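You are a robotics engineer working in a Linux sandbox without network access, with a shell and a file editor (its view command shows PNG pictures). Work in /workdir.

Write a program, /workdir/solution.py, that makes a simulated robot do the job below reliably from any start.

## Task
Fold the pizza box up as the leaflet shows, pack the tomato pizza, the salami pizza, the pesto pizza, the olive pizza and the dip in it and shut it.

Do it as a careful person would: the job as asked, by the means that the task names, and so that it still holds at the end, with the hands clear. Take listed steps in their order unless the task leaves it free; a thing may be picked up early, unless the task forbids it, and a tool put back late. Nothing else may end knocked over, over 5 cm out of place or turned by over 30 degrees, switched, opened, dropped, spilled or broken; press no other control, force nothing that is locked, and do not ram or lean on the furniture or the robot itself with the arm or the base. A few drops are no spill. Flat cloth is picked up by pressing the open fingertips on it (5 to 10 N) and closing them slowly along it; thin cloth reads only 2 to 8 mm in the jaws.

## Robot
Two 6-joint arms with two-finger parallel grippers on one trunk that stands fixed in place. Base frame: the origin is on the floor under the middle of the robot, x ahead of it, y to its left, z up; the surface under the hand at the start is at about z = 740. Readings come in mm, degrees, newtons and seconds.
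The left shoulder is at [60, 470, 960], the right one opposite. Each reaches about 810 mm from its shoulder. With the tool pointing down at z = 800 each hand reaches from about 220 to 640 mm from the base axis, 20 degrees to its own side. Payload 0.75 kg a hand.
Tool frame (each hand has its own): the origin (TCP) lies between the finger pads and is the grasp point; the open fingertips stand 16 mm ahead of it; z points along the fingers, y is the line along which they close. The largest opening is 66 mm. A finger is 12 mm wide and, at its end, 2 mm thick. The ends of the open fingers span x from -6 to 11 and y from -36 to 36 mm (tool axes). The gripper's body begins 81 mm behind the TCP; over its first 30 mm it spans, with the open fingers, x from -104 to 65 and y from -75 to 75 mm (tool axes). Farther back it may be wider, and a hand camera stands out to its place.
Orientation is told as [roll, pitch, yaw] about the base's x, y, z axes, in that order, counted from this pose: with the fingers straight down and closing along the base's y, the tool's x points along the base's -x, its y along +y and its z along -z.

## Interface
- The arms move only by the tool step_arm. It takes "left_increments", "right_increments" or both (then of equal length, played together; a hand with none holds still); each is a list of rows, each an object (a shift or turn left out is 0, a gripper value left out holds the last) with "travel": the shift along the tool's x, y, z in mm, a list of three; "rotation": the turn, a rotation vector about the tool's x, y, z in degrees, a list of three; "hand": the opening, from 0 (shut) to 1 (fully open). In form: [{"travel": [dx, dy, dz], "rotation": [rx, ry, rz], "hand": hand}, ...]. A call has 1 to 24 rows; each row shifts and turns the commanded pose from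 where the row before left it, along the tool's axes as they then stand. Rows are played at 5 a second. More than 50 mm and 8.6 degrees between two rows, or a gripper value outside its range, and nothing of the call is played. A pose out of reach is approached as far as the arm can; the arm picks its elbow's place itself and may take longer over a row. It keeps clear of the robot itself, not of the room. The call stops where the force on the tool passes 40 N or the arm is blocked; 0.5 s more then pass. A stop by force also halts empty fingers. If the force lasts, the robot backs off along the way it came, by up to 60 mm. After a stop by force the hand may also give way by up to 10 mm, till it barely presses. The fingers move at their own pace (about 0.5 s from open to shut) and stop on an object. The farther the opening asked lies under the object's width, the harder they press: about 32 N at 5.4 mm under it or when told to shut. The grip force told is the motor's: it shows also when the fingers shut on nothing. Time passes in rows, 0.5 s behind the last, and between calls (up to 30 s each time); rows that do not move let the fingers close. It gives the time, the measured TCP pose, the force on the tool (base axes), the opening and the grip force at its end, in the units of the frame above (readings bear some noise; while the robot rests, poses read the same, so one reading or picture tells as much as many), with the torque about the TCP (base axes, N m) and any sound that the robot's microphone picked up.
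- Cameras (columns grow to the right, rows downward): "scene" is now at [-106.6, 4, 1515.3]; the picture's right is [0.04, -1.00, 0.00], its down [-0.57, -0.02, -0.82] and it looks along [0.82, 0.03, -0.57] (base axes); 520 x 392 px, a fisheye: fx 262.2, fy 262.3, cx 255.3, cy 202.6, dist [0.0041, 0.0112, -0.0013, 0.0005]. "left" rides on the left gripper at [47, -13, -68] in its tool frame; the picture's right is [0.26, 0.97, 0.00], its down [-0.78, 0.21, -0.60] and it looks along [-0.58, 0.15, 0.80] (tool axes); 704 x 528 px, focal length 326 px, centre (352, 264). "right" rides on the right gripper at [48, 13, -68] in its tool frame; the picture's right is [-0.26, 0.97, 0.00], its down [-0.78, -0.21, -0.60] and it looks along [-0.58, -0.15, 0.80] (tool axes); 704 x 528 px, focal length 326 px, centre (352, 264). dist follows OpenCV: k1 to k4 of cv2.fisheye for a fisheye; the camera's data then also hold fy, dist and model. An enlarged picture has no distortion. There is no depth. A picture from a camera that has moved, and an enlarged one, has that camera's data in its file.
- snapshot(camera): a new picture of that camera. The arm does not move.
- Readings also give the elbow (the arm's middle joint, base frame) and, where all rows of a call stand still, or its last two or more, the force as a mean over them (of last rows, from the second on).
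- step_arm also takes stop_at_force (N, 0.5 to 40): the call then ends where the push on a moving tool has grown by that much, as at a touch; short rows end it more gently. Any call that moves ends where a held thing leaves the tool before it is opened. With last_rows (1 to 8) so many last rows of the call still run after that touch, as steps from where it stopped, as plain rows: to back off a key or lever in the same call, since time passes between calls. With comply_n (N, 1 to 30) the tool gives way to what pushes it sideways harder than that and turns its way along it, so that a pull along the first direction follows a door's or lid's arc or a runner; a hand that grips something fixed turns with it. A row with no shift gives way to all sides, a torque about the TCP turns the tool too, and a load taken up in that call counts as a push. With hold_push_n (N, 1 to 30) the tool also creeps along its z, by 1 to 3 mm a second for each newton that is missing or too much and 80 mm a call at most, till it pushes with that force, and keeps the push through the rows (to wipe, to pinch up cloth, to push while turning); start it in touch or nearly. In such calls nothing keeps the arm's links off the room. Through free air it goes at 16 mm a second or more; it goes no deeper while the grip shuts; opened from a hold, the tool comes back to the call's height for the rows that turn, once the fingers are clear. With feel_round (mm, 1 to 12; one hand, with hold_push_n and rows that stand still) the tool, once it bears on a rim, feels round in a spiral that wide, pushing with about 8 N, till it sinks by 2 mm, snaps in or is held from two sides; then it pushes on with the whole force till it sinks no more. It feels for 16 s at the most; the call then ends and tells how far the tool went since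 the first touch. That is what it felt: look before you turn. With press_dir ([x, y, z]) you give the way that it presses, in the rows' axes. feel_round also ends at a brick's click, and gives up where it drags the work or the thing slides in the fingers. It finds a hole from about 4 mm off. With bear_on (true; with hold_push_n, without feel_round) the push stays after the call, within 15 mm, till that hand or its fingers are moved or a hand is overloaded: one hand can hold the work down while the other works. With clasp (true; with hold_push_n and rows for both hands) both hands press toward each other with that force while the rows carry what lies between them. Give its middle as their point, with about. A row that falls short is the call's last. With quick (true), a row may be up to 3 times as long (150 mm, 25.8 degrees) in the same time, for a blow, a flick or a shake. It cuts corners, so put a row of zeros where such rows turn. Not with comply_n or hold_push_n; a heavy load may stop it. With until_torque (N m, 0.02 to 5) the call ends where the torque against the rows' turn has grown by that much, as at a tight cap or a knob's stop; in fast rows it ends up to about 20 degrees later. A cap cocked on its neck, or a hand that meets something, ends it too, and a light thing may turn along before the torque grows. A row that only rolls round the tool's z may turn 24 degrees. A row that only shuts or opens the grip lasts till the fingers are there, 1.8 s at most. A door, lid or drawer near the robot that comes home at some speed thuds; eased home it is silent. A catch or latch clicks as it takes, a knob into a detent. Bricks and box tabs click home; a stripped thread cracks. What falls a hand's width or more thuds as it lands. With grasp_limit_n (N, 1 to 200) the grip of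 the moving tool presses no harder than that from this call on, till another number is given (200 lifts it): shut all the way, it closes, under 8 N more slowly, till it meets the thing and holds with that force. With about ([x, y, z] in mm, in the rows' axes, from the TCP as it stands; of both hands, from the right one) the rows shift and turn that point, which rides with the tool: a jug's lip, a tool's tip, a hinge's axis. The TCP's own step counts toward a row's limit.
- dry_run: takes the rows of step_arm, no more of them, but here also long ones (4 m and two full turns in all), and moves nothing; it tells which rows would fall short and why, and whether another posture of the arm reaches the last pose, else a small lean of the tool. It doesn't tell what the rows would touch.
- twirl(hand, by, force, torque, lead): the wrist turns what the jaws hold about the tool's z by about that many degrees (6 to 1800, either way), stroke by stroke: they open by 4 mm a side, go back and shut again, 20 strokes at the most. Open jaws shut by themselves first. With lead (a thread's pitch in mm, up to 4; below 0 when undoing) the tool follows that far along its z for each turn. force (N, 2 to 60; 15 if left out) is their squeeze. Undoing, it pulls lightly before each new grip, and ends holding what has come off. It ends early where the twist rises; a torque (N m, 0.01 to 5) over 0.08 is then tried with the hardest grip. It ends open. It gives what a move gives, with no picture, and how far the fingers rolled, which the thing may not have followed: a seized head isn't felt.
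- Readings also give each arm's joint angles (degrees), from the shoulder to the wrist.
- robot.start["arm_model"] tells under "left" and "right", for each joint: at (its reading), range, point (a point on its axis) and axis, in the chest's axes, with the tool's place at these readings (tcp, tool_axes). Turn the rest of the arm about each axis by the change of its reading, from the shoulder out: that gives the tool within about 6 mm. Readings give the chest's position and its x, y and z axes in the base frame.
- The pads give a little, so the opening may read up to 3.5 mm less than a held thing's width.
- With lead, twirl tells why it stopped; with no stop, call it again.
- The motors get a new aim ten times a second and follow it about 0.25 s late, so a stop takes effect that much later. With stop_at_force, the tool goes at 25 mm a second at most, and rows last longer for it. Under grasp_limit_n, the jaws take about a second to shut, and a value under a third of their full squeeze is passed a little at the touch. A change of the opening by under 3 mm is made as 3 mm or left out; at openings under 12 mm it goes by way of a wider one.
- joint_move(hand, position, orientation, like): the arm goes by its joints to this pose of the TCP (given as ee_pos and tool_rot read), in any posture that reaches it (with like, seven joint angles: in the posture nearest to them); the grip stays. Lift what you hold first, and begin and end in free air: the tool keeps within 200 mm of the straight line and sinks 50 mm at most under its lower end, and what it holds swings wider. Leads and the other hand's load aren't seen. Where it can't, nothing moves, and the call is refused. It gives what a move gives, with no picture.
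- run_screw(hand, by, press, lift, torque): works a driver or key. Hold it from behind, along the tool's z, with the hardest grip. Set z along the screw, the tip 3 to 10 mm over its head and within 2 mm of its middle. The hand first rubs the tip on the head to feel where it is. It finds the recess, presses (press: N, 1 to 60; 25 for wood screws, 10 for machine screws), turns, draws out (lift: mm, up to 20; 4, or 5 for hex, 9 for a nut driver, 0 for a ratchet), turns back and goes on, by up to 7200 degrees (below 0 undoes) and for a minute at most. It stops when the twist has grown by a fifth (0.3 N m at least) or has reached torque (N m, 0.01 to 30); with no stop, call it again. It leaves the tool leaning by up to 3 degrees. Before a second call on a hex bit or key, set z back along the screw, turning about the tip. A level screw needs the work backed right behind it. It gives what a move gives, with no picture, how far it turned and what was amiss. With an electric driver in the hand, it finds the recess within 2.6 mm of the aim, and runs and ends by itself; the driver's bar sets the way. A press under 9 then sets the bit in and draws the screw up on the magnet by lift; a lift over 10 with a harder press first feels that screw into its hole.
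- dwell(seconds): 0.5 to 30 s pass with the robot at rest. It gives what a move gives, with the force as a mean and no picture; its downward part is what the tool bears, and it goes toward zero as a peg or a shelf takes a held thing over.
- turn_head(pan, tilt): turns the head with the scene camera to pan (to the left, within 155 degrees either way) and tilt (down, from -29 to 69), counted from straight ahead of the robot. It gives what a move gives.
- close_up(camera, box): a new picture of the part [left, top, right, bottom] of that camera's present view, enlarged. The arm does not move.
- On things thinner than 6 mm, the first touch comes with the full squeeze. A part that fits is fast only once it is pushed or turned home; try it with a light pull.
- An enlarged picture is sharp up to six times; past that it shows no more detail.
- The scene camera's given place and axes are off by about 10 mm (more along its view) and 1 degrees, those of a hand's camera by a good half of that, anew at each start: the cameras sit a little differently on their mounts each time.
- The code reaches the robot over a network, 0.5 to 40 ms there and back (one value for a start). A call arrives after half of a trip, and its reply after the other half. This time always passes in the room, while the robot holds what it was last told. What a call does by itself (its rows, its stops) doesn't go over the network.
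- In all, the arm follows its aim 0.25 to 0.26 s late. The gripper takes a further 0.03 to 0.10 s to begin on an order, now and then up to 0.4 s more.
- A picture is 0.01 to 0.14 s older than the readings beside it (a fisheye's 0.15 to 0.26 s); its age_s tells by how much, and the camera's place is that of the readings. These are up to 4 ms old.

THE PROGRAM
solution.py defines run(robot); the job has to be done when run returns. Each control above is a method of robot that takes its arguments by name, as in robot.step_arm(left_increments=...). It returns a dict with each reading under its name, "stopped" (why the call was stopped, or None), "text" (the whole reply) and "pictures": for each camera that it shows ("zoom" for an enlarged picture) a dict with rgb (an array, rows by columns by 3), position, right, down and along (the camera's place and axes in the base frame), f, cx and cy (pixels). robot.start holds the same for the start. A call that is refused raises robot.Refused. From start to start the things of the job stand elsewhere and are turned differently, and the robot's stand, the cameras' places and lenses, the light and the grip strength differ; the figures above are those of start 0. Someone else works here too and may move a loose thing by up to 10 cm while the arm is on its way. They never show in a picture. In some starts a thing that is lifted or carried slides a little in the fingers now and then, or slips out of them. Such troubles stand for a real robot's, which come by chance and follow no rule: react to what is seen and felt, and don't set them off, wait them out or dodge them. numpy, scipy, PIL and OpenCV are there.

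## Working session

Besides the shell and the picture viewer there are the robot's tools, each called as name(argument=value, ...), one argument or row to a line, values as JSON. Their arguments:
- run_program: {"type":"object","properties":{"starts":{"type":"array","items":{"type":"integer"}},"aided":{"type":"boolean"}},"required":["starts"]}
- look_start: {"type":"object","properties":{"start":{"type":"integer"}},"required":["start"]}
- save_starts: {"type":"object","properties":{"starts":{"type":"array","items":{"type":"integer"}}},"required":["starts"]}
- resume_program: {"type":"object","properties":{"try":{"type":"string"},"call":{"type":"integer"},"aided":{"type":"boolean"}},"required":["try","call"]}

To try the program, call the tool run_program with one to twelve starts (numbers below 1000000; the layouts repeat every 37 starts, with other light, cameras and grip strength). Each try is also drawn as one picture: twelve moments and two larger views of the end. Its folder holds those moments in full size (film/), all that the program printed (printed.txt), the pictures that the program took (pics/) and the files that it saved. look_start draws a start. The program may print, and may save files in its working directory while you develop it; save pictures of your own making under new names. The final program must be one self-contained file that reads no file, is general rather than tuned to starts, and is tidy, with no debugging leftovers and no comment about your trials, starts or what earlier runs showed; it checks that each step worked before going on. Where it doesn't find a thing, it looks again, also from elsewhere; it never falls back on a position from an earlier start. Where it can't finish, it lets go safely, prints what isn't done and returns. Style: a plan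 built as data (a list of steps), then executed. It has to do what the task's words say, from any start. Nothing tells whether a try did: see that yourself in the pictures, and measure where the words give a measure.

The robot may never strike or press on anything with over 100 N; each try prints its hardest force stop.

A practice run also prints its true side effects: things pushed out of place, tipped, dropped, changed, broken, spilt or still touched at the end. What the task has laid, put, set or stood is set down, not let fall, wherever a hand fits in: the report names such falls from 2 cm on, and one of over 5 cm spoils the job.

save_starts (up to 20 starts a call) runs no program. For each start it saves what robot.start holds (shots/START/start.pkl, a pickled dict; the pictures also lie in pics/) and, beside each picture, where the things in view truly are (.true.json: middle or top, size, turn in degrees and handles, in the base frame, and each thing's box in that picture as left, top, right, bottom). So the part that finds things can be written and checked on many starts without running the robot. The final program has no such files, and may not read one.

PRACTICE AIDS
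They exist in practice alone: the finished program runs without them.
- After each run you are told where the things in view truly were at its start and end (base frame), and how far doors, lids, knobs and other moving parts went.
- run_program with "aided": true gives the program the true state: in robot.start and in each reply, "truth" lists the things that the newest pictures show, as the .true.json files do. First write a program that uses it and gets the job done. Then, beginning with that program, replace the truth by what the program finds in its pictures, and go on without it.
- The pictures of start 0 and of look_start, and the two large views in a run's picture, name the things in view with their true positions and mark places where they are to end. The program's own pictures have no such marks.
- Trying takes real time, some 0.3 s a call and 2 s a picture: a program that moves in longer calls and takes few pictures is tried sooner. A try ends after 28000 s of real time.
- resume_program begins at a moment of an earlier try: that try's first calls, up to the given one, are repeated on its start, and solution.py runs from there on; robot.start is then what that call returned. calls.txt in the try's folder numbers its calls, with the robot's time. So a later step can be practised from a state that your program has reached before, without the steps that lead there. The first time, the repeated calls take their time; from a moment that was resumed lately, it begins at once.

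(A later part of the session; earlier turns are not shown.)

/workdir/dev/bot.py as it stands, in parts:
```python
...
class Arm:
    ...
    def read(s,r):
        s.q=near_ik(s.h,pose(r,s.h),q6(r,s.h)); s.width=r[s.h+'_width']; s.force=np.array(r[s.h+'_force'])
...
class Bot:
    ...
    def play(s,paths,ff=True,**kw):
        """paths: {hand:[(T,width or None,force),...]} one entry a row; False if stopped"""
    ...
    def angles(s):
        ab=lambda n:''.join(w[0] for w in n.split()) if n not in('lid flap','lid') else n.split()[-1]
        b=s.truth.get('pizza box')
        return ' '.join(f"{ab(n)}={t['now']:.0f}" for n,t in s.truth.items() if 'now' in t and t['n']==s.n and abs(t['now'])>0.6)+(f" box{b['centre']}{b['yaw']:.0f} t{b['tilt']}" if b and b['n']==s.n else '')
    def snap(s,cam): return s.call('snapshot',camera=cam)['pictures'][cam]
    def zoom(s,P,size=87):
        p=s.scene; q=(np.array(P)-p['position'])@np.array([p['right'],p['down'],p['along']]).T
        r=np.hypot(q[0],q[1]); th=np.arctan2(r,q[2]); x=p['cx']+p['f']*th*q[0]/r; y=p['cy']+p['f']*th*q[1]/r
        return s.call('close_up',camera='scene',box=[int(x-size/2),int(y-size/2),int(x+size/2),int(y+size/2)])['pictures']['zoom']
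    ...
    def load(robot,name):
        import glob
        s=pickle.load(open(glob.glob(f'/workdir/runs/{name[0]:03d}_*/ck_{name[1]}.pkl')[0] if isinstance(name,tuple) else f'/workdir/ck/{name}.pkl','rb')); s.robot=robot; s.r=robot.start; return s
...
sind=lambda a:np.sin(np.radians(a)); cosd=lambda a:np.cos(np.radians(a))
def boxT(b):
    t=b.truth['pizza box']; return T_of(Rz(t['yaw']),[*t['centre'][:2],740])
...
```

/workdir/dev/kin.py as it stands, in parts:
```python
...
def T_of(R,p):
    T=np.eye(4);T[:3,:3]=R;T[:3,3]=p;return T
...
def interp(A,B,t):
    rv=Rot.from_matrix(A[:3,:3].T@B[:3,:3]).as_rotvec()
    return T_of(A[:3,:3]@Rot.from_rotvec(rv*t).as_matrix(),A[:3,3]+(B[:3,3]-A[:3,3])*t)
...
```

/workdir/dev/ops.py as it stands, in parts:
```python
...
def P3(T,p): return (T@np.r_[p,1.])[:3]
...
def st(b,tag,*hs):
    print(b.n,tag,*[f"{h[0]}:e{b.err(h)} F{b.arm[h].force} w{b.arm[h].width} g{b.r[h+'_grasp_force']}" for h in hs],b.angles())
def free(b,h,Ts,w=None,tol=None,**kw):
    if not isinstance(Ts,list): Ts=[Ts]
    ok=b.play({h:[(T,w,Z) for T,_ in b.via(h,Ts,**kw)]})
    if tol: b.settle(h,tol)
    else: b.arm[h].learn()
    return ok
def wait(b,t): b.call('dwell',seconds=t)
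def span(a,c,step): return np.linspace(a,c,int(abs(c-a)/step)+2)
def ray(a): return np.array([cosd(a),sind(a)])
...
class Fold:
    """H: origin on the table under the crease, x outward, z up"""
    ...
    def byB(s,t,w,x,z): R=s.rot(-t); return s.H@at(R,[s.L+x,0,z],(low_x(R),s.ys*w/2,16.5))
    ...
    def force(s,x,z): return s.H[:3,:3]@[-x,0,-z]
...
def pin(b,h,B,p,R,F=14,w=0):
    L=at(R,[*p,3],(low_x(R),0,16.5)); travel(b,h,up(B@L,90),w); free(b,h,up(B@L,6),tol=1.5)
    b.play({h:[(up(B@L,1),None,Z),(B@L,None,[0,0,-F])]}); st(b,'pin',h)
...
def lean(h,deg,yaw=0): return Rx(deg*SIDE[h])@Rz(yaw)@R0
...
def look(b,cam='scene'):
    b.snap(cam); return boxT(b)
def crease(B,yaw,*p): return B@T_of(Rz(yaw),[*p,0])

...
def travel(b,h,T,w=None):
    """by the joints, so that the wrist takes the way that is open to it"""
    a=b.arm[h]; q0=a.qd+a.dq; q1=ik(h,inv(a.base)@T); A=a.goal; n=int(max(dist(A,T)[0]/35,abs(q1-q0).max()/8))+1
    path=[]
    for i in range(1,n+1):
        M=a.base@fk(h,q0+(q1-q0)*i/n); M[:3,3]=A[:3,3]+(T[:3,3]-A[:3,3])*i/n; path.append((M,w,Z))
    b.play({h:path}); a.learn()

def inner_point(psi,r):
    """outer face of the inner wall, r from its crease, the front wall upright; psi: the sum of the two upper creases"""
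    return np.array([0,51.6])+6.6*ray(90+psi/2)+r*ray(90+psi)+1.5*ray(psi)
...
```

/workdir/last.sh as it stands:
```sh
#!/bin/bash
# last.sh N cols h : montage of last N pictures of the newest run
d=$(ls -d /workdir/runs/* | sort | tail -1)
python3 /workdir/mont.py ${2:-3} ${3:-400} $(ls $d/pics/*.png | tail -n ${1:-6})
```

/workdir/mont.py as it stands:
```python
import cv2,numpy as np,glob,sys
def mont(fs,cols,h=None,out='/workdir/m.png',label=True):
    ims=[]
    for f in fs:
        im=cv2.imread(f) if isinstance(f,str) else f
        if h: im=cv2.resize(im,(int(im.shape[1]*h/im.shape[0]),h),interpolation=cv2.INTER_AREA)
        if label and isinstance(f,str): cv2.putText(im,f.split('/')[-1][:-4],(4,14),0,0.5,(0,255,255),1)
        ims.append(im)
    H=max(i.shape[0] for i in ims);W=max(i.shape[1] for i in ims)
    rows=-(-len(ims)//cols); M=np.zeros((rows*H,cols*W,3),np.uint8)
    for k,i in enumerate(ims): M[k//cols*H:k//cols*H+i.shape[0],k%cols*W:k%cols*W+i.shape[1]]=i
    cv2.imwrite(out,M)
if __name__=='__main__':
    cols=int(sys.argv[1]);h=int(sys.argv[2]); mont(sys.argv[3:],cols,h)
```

resume_program(
  try="runs/040_start0",
  call=276,
  aided=true,
)

```text
start 0: the program ran to its end; ended at 475 s after 18 calls; force stops 0; side effects: supper box is still touched; supper box inner is still touched; picture: runs/042_start0/film.png
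truly, at the start (base frame, mm): pizza box middle [361.0, -110.0, 741.0], turned -4.0 degrees; tomato pizza middle [613.0, 162.0, 759.0], turned -91.0 degrees; pizza box inside top [361.0, -108.0, 743.0], turned -4.0 degrees; salami pizza middle [606.0, 64.0, 759.0], turned -96.0 degrees; pesto pizza middle [599.0, -34.0, 759.0], turned -92.0 degrees; olive pizza middle [592.0, -131.0, 759.0], turned -97.0 degrees; dip middle [586.0, -222.0, 763.0], turned -94.0 degrees; pizza box lid middle [378.0, 118.0, 741.0], turned to 0.0 degrees (shut 90.0, open 0.0); pizza box left lid wing middle [277.0, 129.0, 741.0], turned to 0.0 degrees (shut 90.0, open 0.0); pizza box front wall middle [352.0, -226.0, 741.0], turned to -0.0 degrees (shut 90.0, open 0.0); pizza box left side middle [250.0, -101.0, 741.0], turned to 0.0 degrees (shut 90.0, open 0.0); pizza box back wall middle [370.0, 7.0, 741.0], turned to -0.0 degrees (shut 90.0, open 0.0); pizza box left front ear middle [241.0, -218.0, 741.0], turned to -0.0 degrees (shut 90.0, open 0.0); pizza box wall top middle [350.0, -254.0, 741.0], turned to -0.0 degrees (shut 90.0, open 0.0); pizza box left back ear middle [259.0, 15.0, 741.0], turned to 0.0 degrees (shut 90.0, open 0.0); pizza box lid flap middle [387.0, 225.0, 741.0], turned to 0.0 degrees (shut 90.0, open 0.0)
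truly, at the end (base frame, mm): pizza box middle [329.0, 12.0, 741.0], turned 0.0 degrees; tomato pizza middle [613.0, 162.0, 759.0], turned -91.0 degrees; pizza box inside top [329.0, 13.0, 743.0], turned 0.0 degrees; salami pizza middle [606.0, 64.0, 759.0], turned -96.0 degrees; pesto pizza middle [599.0, -34.0, 759.0], turned -92.0 degrees; olive pizza middle [592.0, -131.0, 759.0], turned -97.0 degrees; dip middle [586.0, -222.0, 763.0], turned -94.0 degrees; pizza box inner wall middle [328.0, -124.0, 774.0], turned to 98.9 degrees (shut 90.0, open 0.0); pizza box back wall middle [330.0, 128.0, 741.0], turned to 0.0 degrees (shut 90.0, open 0.0); pizza box right back ear middle [390.0, 101.0, 768.0], turned to 85.7 degrees (shut 90.0, open 0.0); pizza box wall top middle [328.0, -133.0, 751.0], turned to 10.5 degrees (shut 90.0, open 0.0); pizza box front wall middle [328.0, -105.0, 746.0], turned to 9.3 degrees (shut 90.0, open 0.0); pizza box right front ear middle [387.0, -81.0, 768.0], turned to 82.9 degrees (shut 90.0, open 0.0); pizza box left front ear middle [267.0, -79.0, 771.0], turned to 85.1 degrees (shut 90.0, open 0.0); pizza box right side middle [417.0, 11.0, 767.0], turned to 86.5 degrees (shut 90.0, open 0.0); pizza box left side middle [238.0, 12.0, 766.0], turned to 81.2 degrees (shut 90.0, open 0.0)
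truly, parts that move: pizza box lid turns from 90 (shut) to 0 (open) degrees: 0 at the start, 0 to 0 on the way, 0 at the end; pizza box left lid wing turns from 90 (shut) to 0 (open) degrees: 0 at the start, 0 to 0.2 on the way, 0.2 at the end; pizza box front wall turns from 90 (shut) to 0 (open) degrees: -0 at the start, -0 to 10.1 on the way, 9.3 at the end; pizza box left side turns from 90 (shut) to 0 (open) degrees: 0 at the start, 0 to 81.2 on the way, 81.2 at the end; pizza box back wall turns from 90 (shut) to 0 (open) degrees: -0 at the start, -0 to -0 on the way, 0 at the end; pizza box left front ear turns from 90 (shut) to 0 (open) degrees: -0 at the start, -0 to 85.1 on the way, 85.1 at the end; pizza box wall top turns from 90 (shut) to 0 (open) degrees: -0 at the start, -0 to 10.5 on the way, 10.5 at the end; pizza box left back ear turns from 90 (shut) to 0 (open) degrees: 0 at the start, 0 to 0 on the way, 0 at the end
280 pin l:e[0.1 1.7 0.8] F[-1.9  2.9 31.5] w0.0 g24.4 ls=81 lfe=85 wt=5 iw=61 rfe=83 rs=86 rbe=86 box[329.0, 12.0, 741.0]0 t0
285 raised r:e[1.3 0.2 1.3] F[-1.5 -6.5  4.9] w66.0 g0.4 ls=81 lfe=85 wt=5 iw=77 rfe=83 rs=86 rbe=86 box[329.0, 12.0, 741.0]0 t0
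286 raised r:e[ 1.   0.3 -0.4] F[-1.  -4.1 -3.2] w66.0 g0.5 fw=5 ls=81 lfe=85 wt=6 iw=77 rfe=83 rs=86 rbe=86 box[329.0, 12.0, 741.0]0 t0
287 raised r:e[ 1.   0.2 -0.9] F[-0.6 -3.2 -3.3] w66.0 g0.1 fw=10 ls=81 lfe=85 wt=6 iw=77 rfe=83 rs=86 rbe=86 box[329.0, 12.0, 741.0]0 t0
288 raised r:e[ 0.7 -0.   0.1] F[ 0.5 -4.1 -3.4] w66.0 g1.0 fw=8 ls=81 lfe=85 wt=8 iw=84 rfe=83 rs=86 rbe=86 box[329.0, 12.0, 741.0]0 t0
289 raised r:e[1.  1.8 1.4] F[-0.6 -3.2 -1.9] w65.9 g0.7 fw=6 ls=81 lfe=85 wt=9 iw=93 rfe=83 rs=86 rbe=86 box[329.0, 12.0, 741.0]0 t0
291 raised r:e[0.4 1.5 1.5] F[-0.1 -2.3 -0.9] w65.9 g0.2 fw=6 ls=81 lfe=85 wt=9 iw=96 rfe=83 rs=86 rbe=86 box[329.0, 12.0, 741.0]0 t0
292 raised r:e[0.8 1.4 1.6] F[-0.9 -2.4 -1.1] w65.9 g0.3 fw=6 ls=81 lfe=85 wt=10 iw=98 rfe=83 rs=86 rbe=86 box[329.0, 12.0, 741.0]0 t0
293 raised r:e[1.  1.3 0.8] F[-0.5 -2.6 -2.7] w66.0 g0.7 fw=9 ls=81 lfe=85 wt=10 iw=99 rfe=83 rs=86 rbe=86 box[329.0, 12.0, 741.0]0 t0
```

```bash
cd /workdir; ./last.sh 3 3 450
```

```text
(no output)
```

View /workdir/m.png

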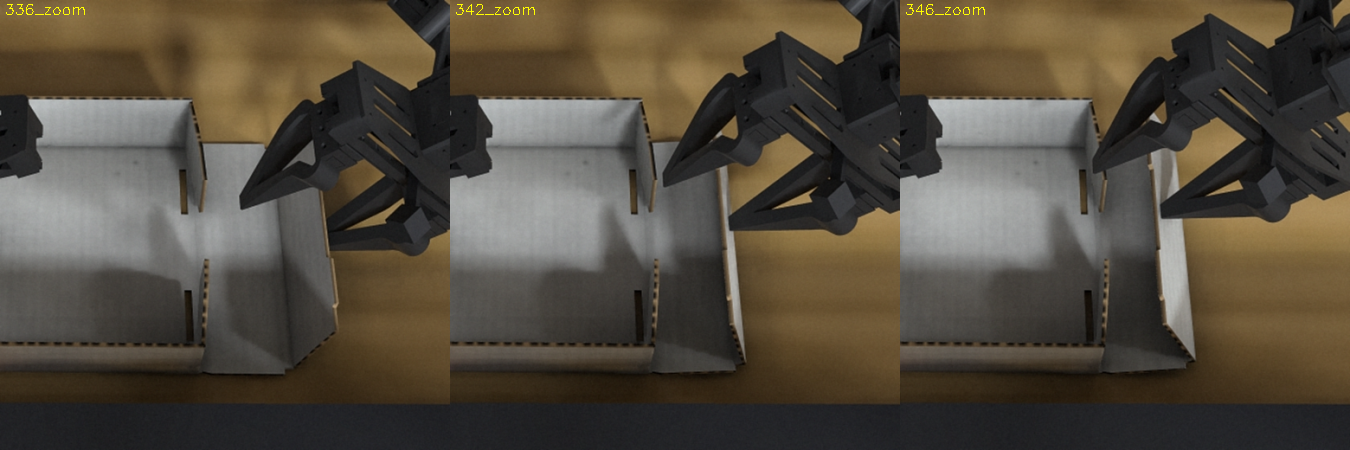

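```bash
cd /workdir; head -8 runs/040_start0/printed.txt | cut -c1-200; python3 - <<'E'
s=open('dev/ops.py').read()
s=s[:s.index("def inner_point(")]
s+='''def chain(fw,wt,iw,r):
    """outer face of the inner wall, r from its crease"""
    return np.array([0,1.5])+50.1*ray(fw)+6.6*ray(fw+wt)+r*ray(fw+wt+iw)+1.5*ray(fw+wt+iw-90)
def raise_front(b,h,B,iw,t0=48,s=22,top=92):
    f=Fold(b,h,crease(B,-90,0,-91.7),0,-1); T=f.byB
    travel(b,h,T(t0,66,118,70),66); free(b,h,[T(t0,66,118,15),T(t0,66,112,5)],step=12,tol=1.5); free(b,h,T(t0,66,86,4),step=8)
    pts=[chain(a,0,iw+8,s+6*max(1-a/30,0)) for a in span(0,top,6)]
    for i in range(0,len(pts),4):
        b.play({h:[(T(t0,66,*p),None,f.force(2,0)) for p in pts[i:i+4]]}); st(b,'raise',h)
    wait(b,3); st(b,'raised',h,'left')
    free(b,h,[T(t0,66,30,70),T(t0,66,100,40)]); st(b,'back',h)
def roll_front(b,h,B,fw,iw,r=28,zB=37,t0=47):
    f=Fold(b,h,crease(B,-90,0,-91.7),0,-1); T=f.byB
    path=[]
    for a in [(x,0,iw) for x in span(fw-12,90,8)]+[(90,*np.array([0,iw])+np.array([90,92-iw])*[min(1.5*k,1),k**1.5]) for k in np.linspace(0,1,20)[1:]]:
        A=chain(*a,r); t=float(np.clip(np.degrees(np.arctan2(A[1]-zB,1.5-A[0])),-4,t0)) if A[0]<0 else t0
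        w=max((1.5-A[0])/cosd(t),min((A[1]-zB)/sind(t0),50) if t==t0 else 0,0) if A[0]<0 else 50
        path.append((t,w,*(A+w*ray(-t))))
    print(np.round(path[::3]))
    t,w,x,z=path[0]; free(b,h,T(t,w,x+15,z),w)
    for i in range(0,len(path),3):
        b.play({h:[(T(t,w,x,z),w,f.force(4,0)) for t,w,x,z in path[i:i+3]]}); st(b,'roll',h)
        if i%9==6: b.zoom(P3(B,[0,-90,30]),87)
    return f,path
'''
open('dev/ops.py','w').write(s)
E
ls runs/040_start0/ck_*
```

```text
234 ANGLE inner wall 0.2 ls=81 lfe=86 rfe=83 rs=87 box[327.0, -19.0, 742.0]-1 t0
240 bite A [-7.3 -1.3  3.6] F [-1.1  2.3 12.3] w 61.5 g 0.1 ls=81 lfe=86 rfe=83 rs=87 box[327.0, -17.0, 742.0]-1 t0
250 roll w60 g9 F4,20 1|w59 g9 F7,22 8|w58 g9 F8,22 15|w56 g10 F9,23 29|w54 g9 F10,21 33
254 ANGLE inner wall 16.4 fw=-1 ls=81 wt=2 iw=15 rfe=83 rs=87 box[328.0, -3.0, 742.0]-1 t0
264 roll w57 g9 F5,21 21|w54 g8 F7,23 41|w48 g9 F9,24 70|w48 g9 F9,24 70
268 ANGLE inner wall 41.699999999999996 fw=-1 ls=81 lfe=85 wt=2 iw=40 rfe=83 rs=87 box[329.0, 10.0, 742.0]-1 t0
273 top A [-0.4 -0.7  4.4] F [ 5.9 -3.1 18.5] w 21.3 g 0.1 ls=81 lfe=85 wt=12 iw=107 rfe=83 rs=86 rbe=86 box[328.0, 7.0, 742.0]-1 t0
276 ANGLE inner wall 65.7 ls=81 lfe=85 wt=5 iw=61 rfe=83 rs=86 box[329.0, 12.0, 742.0]0 t0
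runs/040_start0/ck_234.pkl
runs/040_start0/ck_254.pkl
runs/040_start0/ck_268.pkl
runs/040_start0/ck_276.pkl
```

```bash
cd /workdir; cat > solution.py <<'E'
import sys
sys.path.insert(0,'/workdir/dev')
from ops import *
def run(robot):
    b=Bot.load(robot,(40,254)); h='right'
    B=boxT(b)
    free(b,'right',T_of(R0,[327,-220,880]))
    pin(b,'left',B,(0,50),lean('left',22))
    raise_front(b,h,B,17)
    B=look(b); b.zoom(P3(B,[0,-90,30]),87); print(b.angles())
    roll_front(b,h,B,50,17)
    look(b); b.zoom(P3(B,[0,-80,30]),87); b.snap('right'); b.snap('left')
E
```

```text
(no output)
```

resume_program(
  try="runs/040_start0",
  call=254,
  aided=true,
)

```text
start 0: the program ran to its end; ended at 459 s after 34 calls; force stops 0; side effects: supper box is still touched; supper box inner is still touched; picture: runs/043_start0/film.png
truly, at the start (base frame, mm): pizza box middle [361.0, -110.0, 741.0], turned -4.0 degrees; tomato pizza middle [613.0, 162.0, 759.0], turned -91.0 degrees; pizza box inside top [361.0, -108.0, 743.0], turned -4.0 degrees; salami pizza middle [606.0, 64.0, 759.0], turned -96.0 degrees; pesto pizza middle [599.0, -34.0, 759.0], turned -92.0 degrees; olive pizza middle [592.0, -131.0, 759.0], turned -97.0 degrees; dip middle [586.0, -222.0, 763.0], turned -94.0 degrees; pizza box lid middle [378.0, 118.0, 741.0], turned to 0.0 degrees (shut 90.0, open 0.0); pizza box left lid wing middle [277.0, 129.0, 741.0], turned to 0.0 degrees (shut 90.0, open 0.0); pizza box front wall middle [352.0, -226.0, 741.0], turned to -0.0 degrees (shut 90.0, open 0.0); pizza box left side middle [250.0, -101.0, 741.0], turned to 0.0 degrees (shut 90.0, open 0.0); pizza box back wall middle [370.0, 7.0, 741.0], turned to -0.0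 degrees (shut 90.0, open 0.0); pizza box left front ear middle [241.0, -218.0, 741.0], turned to -0.0 degrees (shut 90.0, open 0.0); pizza box wall top middle [350.0, -254.0, 741.0], turned to -0.0 degrees (shut 90.0, open 0.0); pizza box left back ear middle [259.0, 15.0, 741.0], turned to 0.0 degrees (shut 90.0, open 0.0); pizza box lid flap middle [387.0, 225.0, 741.0], turned to 0.0 degrees (shut 90.0, open 0.0)
truly, at the end (base frame, mm): pizza box middle [329.0, -2.0, 741.0], turned 0.0 degrees; tomato pizza middle [613.0, 162.0, 759.0], turned -91.0 degrees; pizza box inside top [329.0, 0.0, 743.0], turned 0.0 degrees; salami pizza middle [606.0, 64.0, 759.0], turned -96.0 degrees; pesto pizza middle [599.0, -34.0, 759.0], turned -92.0 degrees; olive pizza middle [592.0, -131.0, 759.0], turned -97.0 degrees; pizza box inner wall middle [328.0, -60.0, 795.0], turned to 38.8 degrees (shut 90.0, open 0.0); pizza box wall top middle [328.0, -87.0, 794.0], turned to 48.2 degrees (shut 90.0, open 0.0); pizza box front wall middle [328.0, -92.0, 767.0], turned to 93.8 degrees (shut 90.0, open 0.0); pizza box back wall middle [330.0, 115.0, 741.0], turned to 0.1 degrees (shut 90.0, open 0.0); pizza box left back ear middle [267.0, 89.0, 770.0], turned to 85.7 degrees (shut 90.0, open 0.0); pizza box right front ear middle [394.0, -74.0, 770.0], turned to 124.5 degrees (shut 90.0, open 0.0); pizza box left front ear middle [262.0, -74.0, 770.0], turned to 123.1 degrees (shut 90.0, open 0.0); pizza box right side middle [419.0, -3.0, 766.0], turned to 81.7 degrees (shut 90.0, open 0.0); pizza box left side middle [238.0, -1.0, 766.0], turned to 81.7 degrees (shut 90.0, open 0.0); pizza box lid middle [331.0, 226.0, 742.0], turned to -0.1 degrees (shut 90.0, open 0.0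)
truly, parts that move: pizza box lid turns from 90 (shut) to 0 (open) degrees: 0 at the start, -0.1 to 0.1 on the way, -0.1 at the end; pizza box left lid wing turns from 90 (shut) to 0 (open) degrees: 0 at the start, 0 to 0.2 on the way, 0.2 at the end; pizza box front wall turns from 90 (shut) to 0 (open) degrees: -0 at the start, -1.1 to 94.4 on the way, 93.8 at the end; pizza box left side turns from 90 (shut) to 0 (open) degrees: 0 at the start, 0 to 81.7 on the way, 81.7 at the end; pizza box back wall turns from 90 (shut) to 0 (open) degrees: -0 at the start, -0 to 0.1 on the way, 0.1 at the end; pizza box left front ear turns from 90 (shut) to 0 (open) degrees: -0 at the start, -0 to 123.1 on the way, 123.1 at the end; pizza box wall top turns from 90 (shut) to 0 (open) degrees: -0 at the start, -0 to 48.2 on the way, 48.2 at the end; pizza box left back ear turns from 90 (shut) to 0 (open) degrees: 0 at the start, 0 to 85.7 on the way, 85.7 at the end
=87 rbe=86 box[328.0, -3.0, 741.0]-1 t0
263 raise r:e[-0.2  0.2 -1.4] F[-1.5 -1.9 -4.2] w66.0 g0.1 fw=14 ls=81 wt=9 iw=22 rfe=83 rs=87 rbe=86 box[328.0, -3.0, 741.0]-1 t0
264 raise r:e[-0.1  0.2 -0.2] F[-1.6 -4.2 -1.5] w66.0 g0.1 fw=34 ls=81 wt=13 iw=29 rfe=83 rs=87 rbe=86 box[328.0, -3.0, 741.0]-1 t0
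265 raise r:e[ 0.4  0.1 -0.3] F[ 0.5 -2.3 -1.3] w66.0 g0.1 fw=58 ls=81 wt=11 iw=27 rfe=85 rs=85 rbe=86 box[328.0, -3.0, 741.0]-1 t0
266 raise r:e[-0.   1.3  2.6] F[-3.2 -3.4  2.2] w66.0 g0.0 fw=82 ls=81 wt=10 iw=25 rfe=88 rs=85 rbe=86 box[328.0, -3.0, 741.0]-1 t0
267 raise r:e[0.4 1.  2.7] F[-1.7 -4.2  1.4] w66.0 g0.0 fw=88 ls=81 wt=10 iw=25 rfe=89 rs=85 rbe=86 box[328.0, -3.0, 741.0]-1 t0
268 raised r:e[-0.   2.1  3. ] F[-1.8 -3.1  1. ] w66.0 g0.1 l:e[-0.6  1.1  0.6] F[ 0.7  1.5 25.2] w0.0 g25.1 fw=89 ls=81 wt=9 iw=23 rfe=90 rs=85 rbe=86 box[328.0, -3.0, 741.0]-1 t0
269 back r:e[-0.2  1.4  1. ] F[1.  1.4 0.7] w66.0 g0.0 fw=48 ls=81 wt=5 iw=17 rfe=84 rs=85 rbe=86 box[328.0, -3.0, 741.0]-1 t0
fw=48 ls=81 lfe=86 wt=5 iw=17 rfe=84 rs=85 rbe=86 box[328.0, -3.0, 741.0]-1 t0
[[47. 50. 96. 22.]
 [47. 50. 70. 41.]
 [47. 50. 38. 49.]
 [47. 50. 18. 46.]
 [47. 47.  4. 37.]
 [27. 39.  2. 37.]
 [-0. 31.  2. 37.]
 [-4. 22.  2. 28.]
 [-4. 14.  2. 25.]]
273 roll r:e[-0.2  2.6  1. ] F[ 0.7  0.3 -2.2] w49.9 g0.1 fw=54 ls=81 lfe=86 wt=5 iw=17 rfe=84 rs=85 rbe=86 box[328.0, -3.0, 741.0]-1 t0
274 roll r:e[-0.   3.5  2.4] F[-2.  -2.9  1.1] w49.9 g0.0 fw=76 ls=81 lfe=86 wt=6 iw=18 rfe=87 rs=84 rbe=86 box[328.0, -3.0, 741.0]-1 t0
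275 roll r:e[0.1 4.5 3.1] F[-2.4 -3.   2.2] w49.9 g0.0 fw=90 ls=81 lfe=91 wt=8 iw=22 rfe=90 rs=84 rbe=86 box[328.0, -3.0, 741.0]-1 t0
277 roll r:e[0.3 3.2 3.7] F[-3.  -5.4  2.5] w49.8 g0.1 fw=92 ls=80 lfe=98 wt=16 iw=33 rfe=103 rs=84 rbe=86 box[328.0, -3.0, 741.0]-1 t0
278 roll r:e[1.1 2.4 5.7] F[-4.1 -6.   2.2] w42.1 g2.5 fw=93 ls=80 lfe=111 wt=27 iw=45 rfe=127 rs=83 rbe=86 box[328.0, -2.0, 741.0]-1 t0
279 roll r:e[ 2.5  4.4 14.5] F[ -9.5 -15.9  18.4] w33.7 g0.1 fw=94 ls=80 lfe=118 wt=31 iw=58 rfe=137 rs=83 rbe=86 box[328.0, -2.0, 741.0]-1 t0
281 roll r:e[ 4.7 11.4 28.3] F[ -7.7 -11.2  29.9] w26.3 g8.5 fw=94 ls=81 lfe=121 wt=37 iw=51 rfe=134 rs=82 rbe=86 box[328.0, -2.0, 741.0]-1 t0
282 roll r:e[ 5.1 14.7 31.9] F[-5.9 -4.3 22.8] w18.9 g8.8 fw=94 ls=82 lfe=123 wt=47 iw=40 rfe=128 rs=82 rbe=86 box[329.0, -2.0, 741.0]0 t0
283 roll r:e[ 5.7 18.2 33.7] F[-4.9 -1.8 20.9] w10.0 g3.8 fw=94 ls=82 lfe=123 wt=48 iw=39 rfe=124 rs=82 rbe=86 box[329.0, -2.0, 741.0]0 t0
```

```bash
cd /workdir; ./last.sh 7 4 400; head -12 runs/043_start0/printed.txt | cut -c1-200
```

```text
259 pin l:e[-0.5  1.   0.6] F[ 0.5  3.1 32.4] w0.0 g25.4 ls=81 wt=2 iw=15 rfe=83 rs=87 rbe=86 box[328.0, -3.0, 741.0]-1 t0
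263 raise r:e[-0.2  0.2 -1.4] F[-1.5 -1.9 -4.2] w66.0 g0.1 fw=14 ls=81 wt=9 iw=22 rfe=83 rs=87 rbe=86 box[328.0, -3.0, 741.0]-1 t0
264 raise r:e[-0.1  0.2 -0.2] F[-1.6 -4.2 -1.5] w66.0 g0.1 fw=34 ls=81 wt=13 iw=29 rfe=83 rs=87 rbe=86 box[328.0, -3.0, 741.0]-1 t0
265 raise r:e[ 0.4  0.1 -0.3] F[ 0.5 -2.3 -1.3] w66.0 g0.1 fw=58 ls=81 wt=11 iw=27 rfe=85 rs=85 rbe=86 box[328.0, -3.0, 741.0]-1 t0
266 raise r:e[-0.   1.3  2.6] F[-3.2 -3.4  2.2] w66.0 g0.0 fw=82 ls=81 wt=10 iw=25 rfe=88 rs=85 rbe=86 box[328.0, -3.0, 741.0]-1 t0
267 raise r:e[0.4 1.  2.7] F[-1.7 -4.2  1.4] w66.0 g0.0 fw=88 ls=81 wt=10 iw=25 rfe=89 rs=85 rbe=86 box[328.0, -3.0, 741.0]-1 t0
268 raised r:e[-0.   2.1  3. ] F[-1.8 -3.1  1. ] w66.0 g0.1 l:e[-0.6  1.1  0.6] F[ 0.7  1.5 25.2] w0.0 g25.1 fw=89 ls=81 wt=9 iw=23 rfe=90 rs=85 rbe=86 box[328.0, -3.0, 741.0]-1 t0
269 back r:e[-0.2  1.4  1. ] F[1.  1.4 0.7] w66.0 g0.0 fw=48 ls=81 wt=5 iw=17 rfe=84 rs=85 rbe=86 box[328.0, -3.0, 741.0]-1 t0
fw=48 ls=81 lfe=86 wt=5 iw=17 rfe=84 rs=85 rbe=86 box[328.0, -3.0, 741.0]-1 t0
[[47. 50. 96. 22.]
 [47. 50. 70. 41.]
 [47. 50. 38. 49.]
```

View /workdir/m.png

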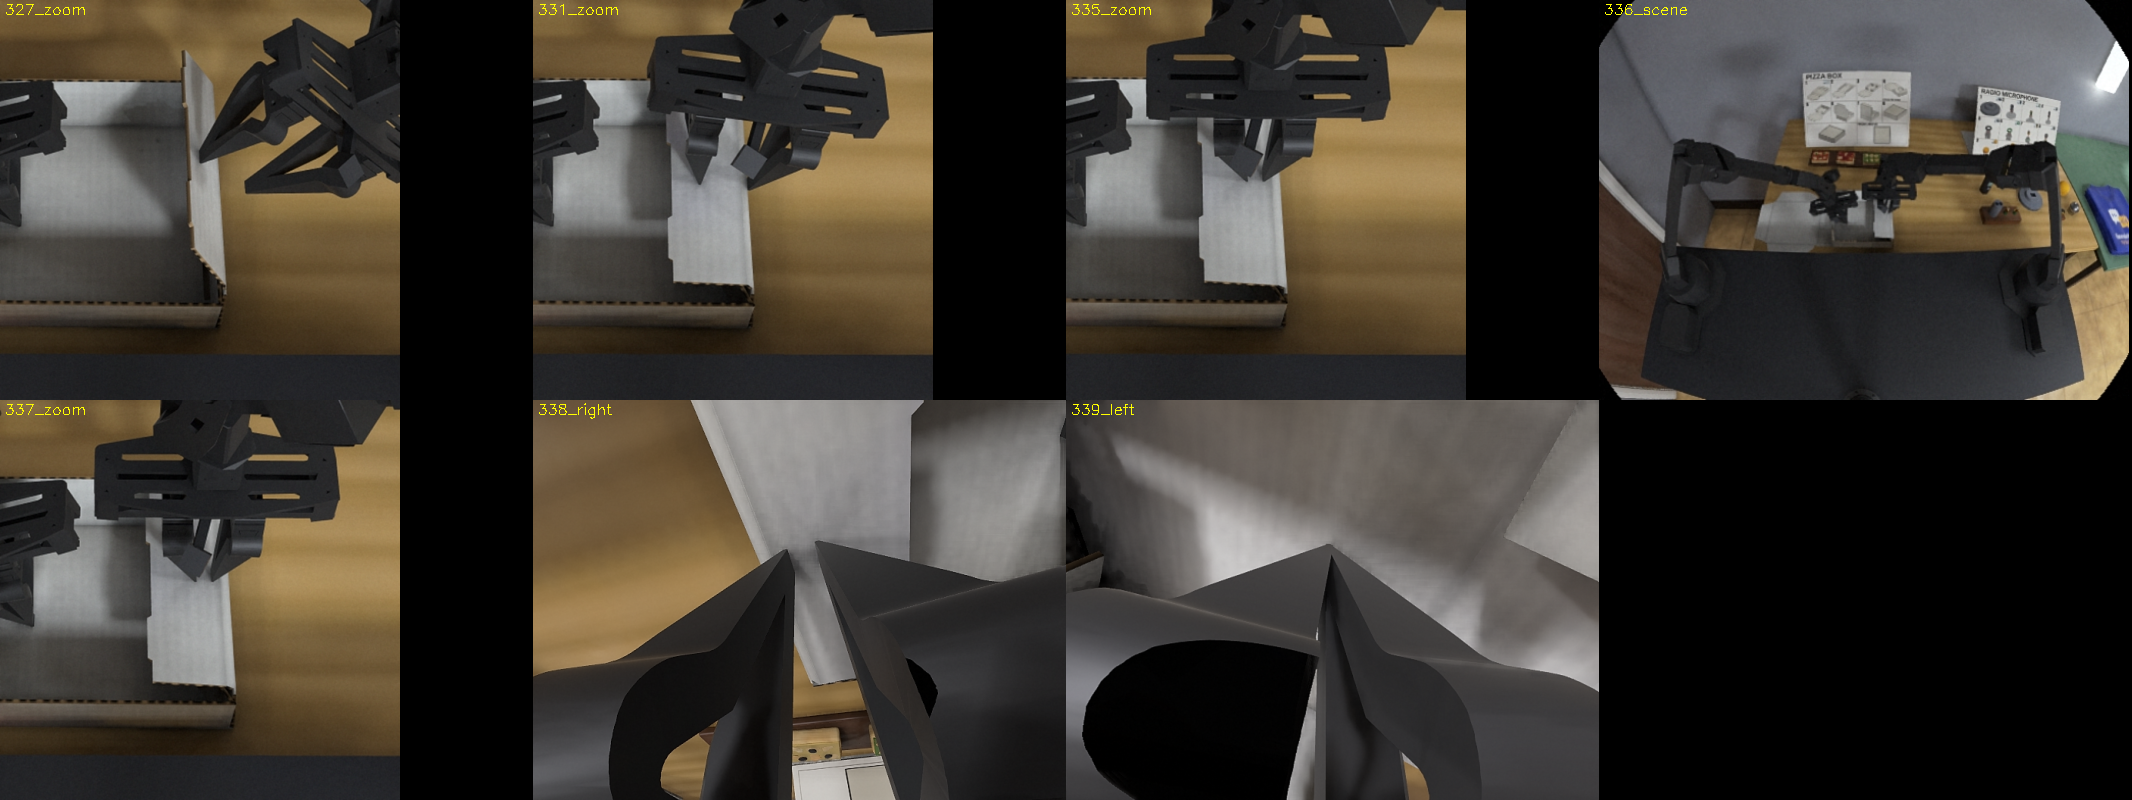

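```bash
cd /workdir; python3 - <<'E'
s=open('dev/ops.py').read()
s=s[:s.index("def roll_front(")]
s+='''def crease_roll(b,h,B,fw,iw,r=36,t0=47,w=50,top=92):
    f=Fold(b,h,crease(B,-90,0,-91.7),0,-1); T=lambda t,A:f.byB(t,w,*(A+w*ray(-t)))
    path=[(t0,chain(x,0,iw,r)) for x in span(fw-10,90,8)]+[(min(t0,47-(x-50)*0.6),chain(91,0.45*x-0.4*iw*(1-x/top),0.55*x+0.4*iw*(1-x/top),r)) for x in span(iw,top,8)[1:]]
    free(b,h,T(t0,path[0][1]+[12,0]),w)
    for i in range(0,len(path),4):
        b.play({h:[(T(*p),w,Z) for p in path[i:i+4]]}); st(b,'crease',h)
    wait(b,4); st(b,'crease',h)
    free(b,h,[T(35,np.array([-15,90])),T(t0,np.array([20,105]))],66); st(b,'back',h)
def roll_front(b,h,B,fw,total,r=30,zB=37,t0=47,xB=2.5):
    f=Fold(b,h,crease(B,-90,0,-91.7),0,-1); T=f.byB
    pts=[zB*ray(a)+xB*ray(a-90)+[0,1.5] for a in span(fw-10,90,8)]
    free(b,h,[T(t0,66,70,50),T(t0,66,55,22),T(t0,66,*pts[0])],66); b.play({h:[(T(t0,66,*p),None,Z) for p in pts]}); st(b,'up',h)
    path=[]
    for x in span(total,184,7):
        A=chain(90,x/2,x/2,r); t=float(np.clip(np.degrees(np.arctan2(A[1]-zB,xB-A[0])),-2,t0)); w=(xB-A[0])/cosd(t); path.append((t,w,A[1]-w*sind(t),x))
    for i in range(0,len(path),3):
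        b.play({h:[(T(t,w,xB,z),w,f.force(0,4*(x>80))) for t,w,z,x in path[i:i+3]]}); st(b,f'roll{path[i:i+3][-1][3]:.0f}',h)
        if i%9==6: b.zoom(P3(B,[0,-90,30]),87)
    return f,path
'''
open('dev/ops.py','w').write(s)
E
ls runs/043_start0/ck_*
cat > solution.py <<'E'
import sys
sys.path.insert(0,'/workdir/dev')
from ops import *
def run(robot):
    b=Bot.load(robot,(43,270)); h='right'
    B=boxT(b)
    crease_roll(b,h,B,48,22)
    B=look(b); b.zoom(P3(B,[0,-90,30]),87)
    roll_front(b,h,B,50,45)
    look(b); b.zoom(P3(B,[0,-80,30]),87); b.snap('right')
E
```

```text
runs/043_start0/ck_270.pkl
runs/043_start0/ck_285.pkl
runs/043_start0/ck_287.pkl
runs/043_start0/ck_288.pkl
```

resume_program(
  try="runs/043_start0",
  call=270,
  aided=true,
)

```text
start 0: the program ran to its end; ended at 472 s after 24 calls; force stops 0; side effects: supper box is still touched; supper box front is still touched; supper box roll is still touched; supper box inner is still touched; picture: runs/044_start0/film.png
truly, at the start (base frame, mm): pizza box middle [361.0, -110.0, 741.0], turned -4.0 degrees; tomato pizza middle [613.0, 162.0, 759.0], turned -91.0 degrees; pizza box inside top [361.0, -108.0, 743.0], turned -4.0 degrees; salami pizza middle [606.0, 64.0, 759.0], turned -96.0 degrees; pesto pizza middle [599.0, -34.0, 759.0], turned -92.0 degrees; olive pizza middle [592.0, -131.0, 759.0], turned -97.0 degrees; dip middle [586.0, -222.0, 763.0], turned -94.0 degrees; pizza box lid middle [378.0, 118.0, 741.0], turned to 0.0 degrees (shut 90.0, open 0.0); pizza box left lid wing middle [277.0, 129.0, 741.0], turned to 0.0 degrees (shut 90.0, open 0.0); pizza box front wall middle [352.0, -226.0, 741.0], turned to -0.0 degrees (shut 90.0, open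 0.0); pizza box left side middle [250.0, -101.0, 741.0], turned to 0.0 degrees (shut 90.0, open 0.0); pizza box back wall middle [370.0, 7.0, 741.0], turned to -0.0 degrees (shut 90.0, open 0.0); pizza box left front ear middle [241.0, -218.0, 741.0], turned to -0.0 degrees (shut 90.0, open 0.0); pizza box wall top middle [350.0, -254.0, 741.0], turned to -0.0 degrees (shut 90.0, open 0.0); pizza box left back ear middle [259.0, 15.0, 741.0], turned to 0.0 degrees (shut 90.0, open 0.0); pizza box lid flap middle [387.0, 225.0, 741.0], turned to 0.0 degrees (shut 90.0, open 0.0)
truly, at the end (base frame, mm): pizza box middle [329.0, -2.0, 741.0], turned -1.0 degrees; tomato pizza middle [613.0, 162.0, 759.0], turned -91.0 degrees; pizza box inside top [329.0, 0.0, 743.0], turned -1.0 degrees; salami pizza middle [606.0, 64.0, 759.0], turned -96.0 degrees; pesto pizza middle [599.0, -34.0, 759.0], turned -92.0 degrees; olive pizza middle [592.0, -131.0, 759.0], turned -97.0 degrees; dip middle [586.0, -222.0, 763.0], turned -94.0 degrees; pizza box inner wall middle [328.0, -82.0, 790.0], turned to 110.0 degrees (shut 90.0, open 0.0); pizza box wall top middle [328.0, -105.0, 794.0], turned to 10.2 degrees (shut 90.0, open 0.0); pizza box front wall middle [328.0, -99.0, 766.0], turned to 76.5 degrees (shut 90.0, open 0.0); pizza box back wall middle [330.0, 115.0, 742.0], turned to 0.0 degrees (shut 90.0, open 0.0); pizza box left front ear middle [270.0, -90.0, 767.0], turned to 90.1 degrees (shut 90.0, open 0.0); pizza box right back ear middle [389.0, 88.0, 767.0], turned to 85.8 degrees (shut 90.0, open 0.0); pizza box right side middle [416.0, -3.0, 767.0], turned to 88.3 degrees (shut 90.0, open 0.0); pizza box left side middle [242.0, -1.0, 767.0], turned to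 88.9 degrees (shut 90.0, open 0.0); pizza box lid middle [331.0, 226.0, 742.0], turned to -0.0 degrees (shut 90.0, open 0.0)
truly, parts that move: pizza box lid turns from 90 (shut) to 0 (open) degrees: 0 at the start, -0.1 to 0.1 on the way, -0 at the end; pizza box left lid wing turns from 90 (shut) to 0 (open) degrees: 0 at the start, 0 to 0.2 on the way, 0.2 at the end; pizza box front wall turns from 90 (shut) to 0 (open) degrees: -0 at the start, -1 to 91.5 on the way, 76.5 at the end; pizza box left side turns from 90 (shut) to 0 (open) degrees: 0 at the start, 0 to 89 on the way, 88.9 at the end; pizza box back wall turns from 90 (shut) to 0 (open) degrees: -0 at the start, -0 to 0.1 on the way, 0 at the end; pizza box left front ear turns from 90 (shut) to 0 (open) degrees: -0 at the start, -0 to 91.4 on the way, 90.1 at the end; pizza box wall top turns from 90 (shut) to 0 (open) degrees: -0 at the start, -0 to 38.8 on the way, 10.2 at the end; pizza box left back ear turns from 90 (shut) to 0 (open) degrees: 0 at the start, 0 to 0 on the way, 0 at the end
272 crease r:e[ 1.4 -1.9 -1.2] F[ 0.6 -0.9 -2.8] w49.9 g0.1 fw=60 ls=81 wt=5 iw=17 rfe=85 rs=84 rbe=86 box[328.0, -3.0, 741.0]-1 t0
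273 crease r:e[ 1.6 -0.8  0. ] F[-2.5 -2.3  2.5] w49.9 g0.1 fw=88 ls=81 wt=7 iw=20 rfe=89 rs=84 rbe=86 box[328.0, -3.0, 741.0]-1 t0
274 crease r:e[ 1.5 -0.1  0.3] F[-3.6 -5.6  3.3] w50.1 g0.1 fw=91 ls=80 wt=17 iw=35 rfe=100 rs=84 rbe=86 box[328.0, -3.0, 741.0]-1 t0
275 crease r:e[1.9 0.3 3.4] F[-3.9 -4.1  3.5] w50.1 g0.1 fw=92 ls=80 wt=35 iw=43 rfe=103 rs=84 rbe=86 box[328.0, -3.0, 741.0]-1 t0
276 crease r:e[2.1 0.8 3.9] F[-4.5 -4.8  5.1] w49.9 g0.0 fw=92 ls=80 wt=38 iw=48 rfe=103 rs=84 rbe=86 box[328.0, -3.0, 741.0]-1 t0
277 crease r:e[2.1 1.4 3.1] F[-2.  -3.   2.9] w49.9 g0.2 fw=92 ls=81 wt=39 iw=48 rfe=102 rs=84 rbe=86 box[328.0, -2.0, 741.0]-1 t0
278 back r:e[ 1.5 -1.  -1.5] F[ 3.4  1.9 -2.3] w65.9 g0.1 fw=52 ls=81 wt=19 iw=25 rfe=84 rs=84 rbe=86 box[328.0, -2.0, 741.0]-1 t0
282 up r:e[ 0.4 -1.7 -1.4] F[-2.4 -5.   2.3] w66.0 g0.9 fw=87 ls=81 lfe=89 wt=20 iw=25 rfe=89 rs=83 rbe=86 box[328.0, -2.0, 741.0]-1 t0
283 roll59 r:e[ 0.7 -3.1  1.1] F[ -8.1 -15.7  11.9] w59.4 g31.9 fw=76 ls=80 lfe=86 wt=14 iw=47 rfe=87 rs=83 rbe=86 box[328.0, -2.0, 741.0]-1 t0
284 roll80 r:e[ 1.4 -4.   3.4] F[ -4.8 -11.3   0.7] w56.0 g27.8 fw=75 ls=80 lfe=86 wt=17 iw=59 rfe=87 rs=83 rbe=86 box[329.0, -2.0, 741.0]-1 t0
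285 roll101 r:e[ 1.6 -7.9 -0.1] F[ -4.2 -13.3  13.3] w48.8 g22.8 fw=68 ls=80 lfe=86 wt=17 iw=84 rfe=86 rs=83 rbe=86 box[329.0, -2.0, 741.0]-1 t0
287 roll121 r:e[ 1.4 -4.1 -0.3] F[-2.2 -6.6  9.9] w45.8 g28.1 fw=75 ls=84 lfe=91 wt=6 iw=104 rfe=89 rs=84 rbe=86 box[329.0, -2.0, 741.0]-1 t0
288 roll142 r:e[ 1.6 -1.5  4.5] F[-0.1 -1.3 17.2] w45.4 g26.8 fw=76 ls=88 lfe=91 wt=11 iw=105 rfe=88 rs=87 rbe=86 box[329.0, -2.0, 741.0]-1 t0
289 roll163 r:e[1.6 3.9 7.6] F[ 1.5  4.3 19. ] w44.1 g29.1 fw=77 ls=89 lfe=91 wt=10 iw=110 rfe=88 rs=88 rbe=86 box[329.0, -2.0, 741.0]-1 t0
291 roll184 r:e[ 1.7  8.9 10.8] F[ 3.6 10.2  6. ] w43.9 g28.5 fw=76 ls=89 lfe=90 wt=10 iw=110 rfe=88 rs=88 rbe=86 box[329.0, -2.0, 741.0]-1 t0
```

```bash
cd /workdir; python3 - <<'E'
s=open('dev/ops.py').read()
s=s[:s.index("def crease_roll(")]
s+='''def roll_front(b,h,B,fw,iw,r=33,zB=36,t0=47):
    f=Fold(b,h,crease(B,-90,0,-91.7),0,-1); path=[]
    for a,x in [(a,iw) for a in span(fw-10,90,8)]+[(np.interp(x,[75,95,150,180],[90,87,87,90]),x) for x in span(iw,184,7)[1:]]:
        wt=np.interp(x,[20,50,90,180],[5,18,40,90]); A=chain(a,wt,x-wt,r)
        xB=np.interp(x,[60,100,150,180],[12,4,3,1.5]); t=float(np.clip(np.degrees(np.arctan2(A[1]-zB,max(xB-A[0],1))),-2,t0))
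        w=max((xB-A[0])/cosd(t),50 if x<60 else 0); path.append((t,w,*(A+w*ray(-t)),x))
    t,w,x,z,_=path[0]; free(b,h,f.byB(t,w,x+12,z),w)
    for i in range(0,len(path),3):
        b.play({h:[(f.byB(t,w,x,z),w,Z) for t,w,x,z,_ in path[i:i+3]]},grasp_limit_n=15); st(b,f'roll{path[i:i+3][-1][4]:.0f}',h)
        if i%9==6 and i>9: b.zoom(P3(B,[0,-90,30]),87)
    return f,path
'''
open('dev/ops.py','w').write(s)
E
cat > solution.py <<'E'
import sys
sys.path.insert(0,'/workdir/dev')
from ops import *
def run(robot):
    b=Bot.load(robot,(43,270)); h='right'
    B=boxT(b)
    roll_front(b,h,B,48,22)
    look(b); b.zoom(P3(B,[0,-80,30]),87); b.snap('right')
E
```

```text
(no output)
```

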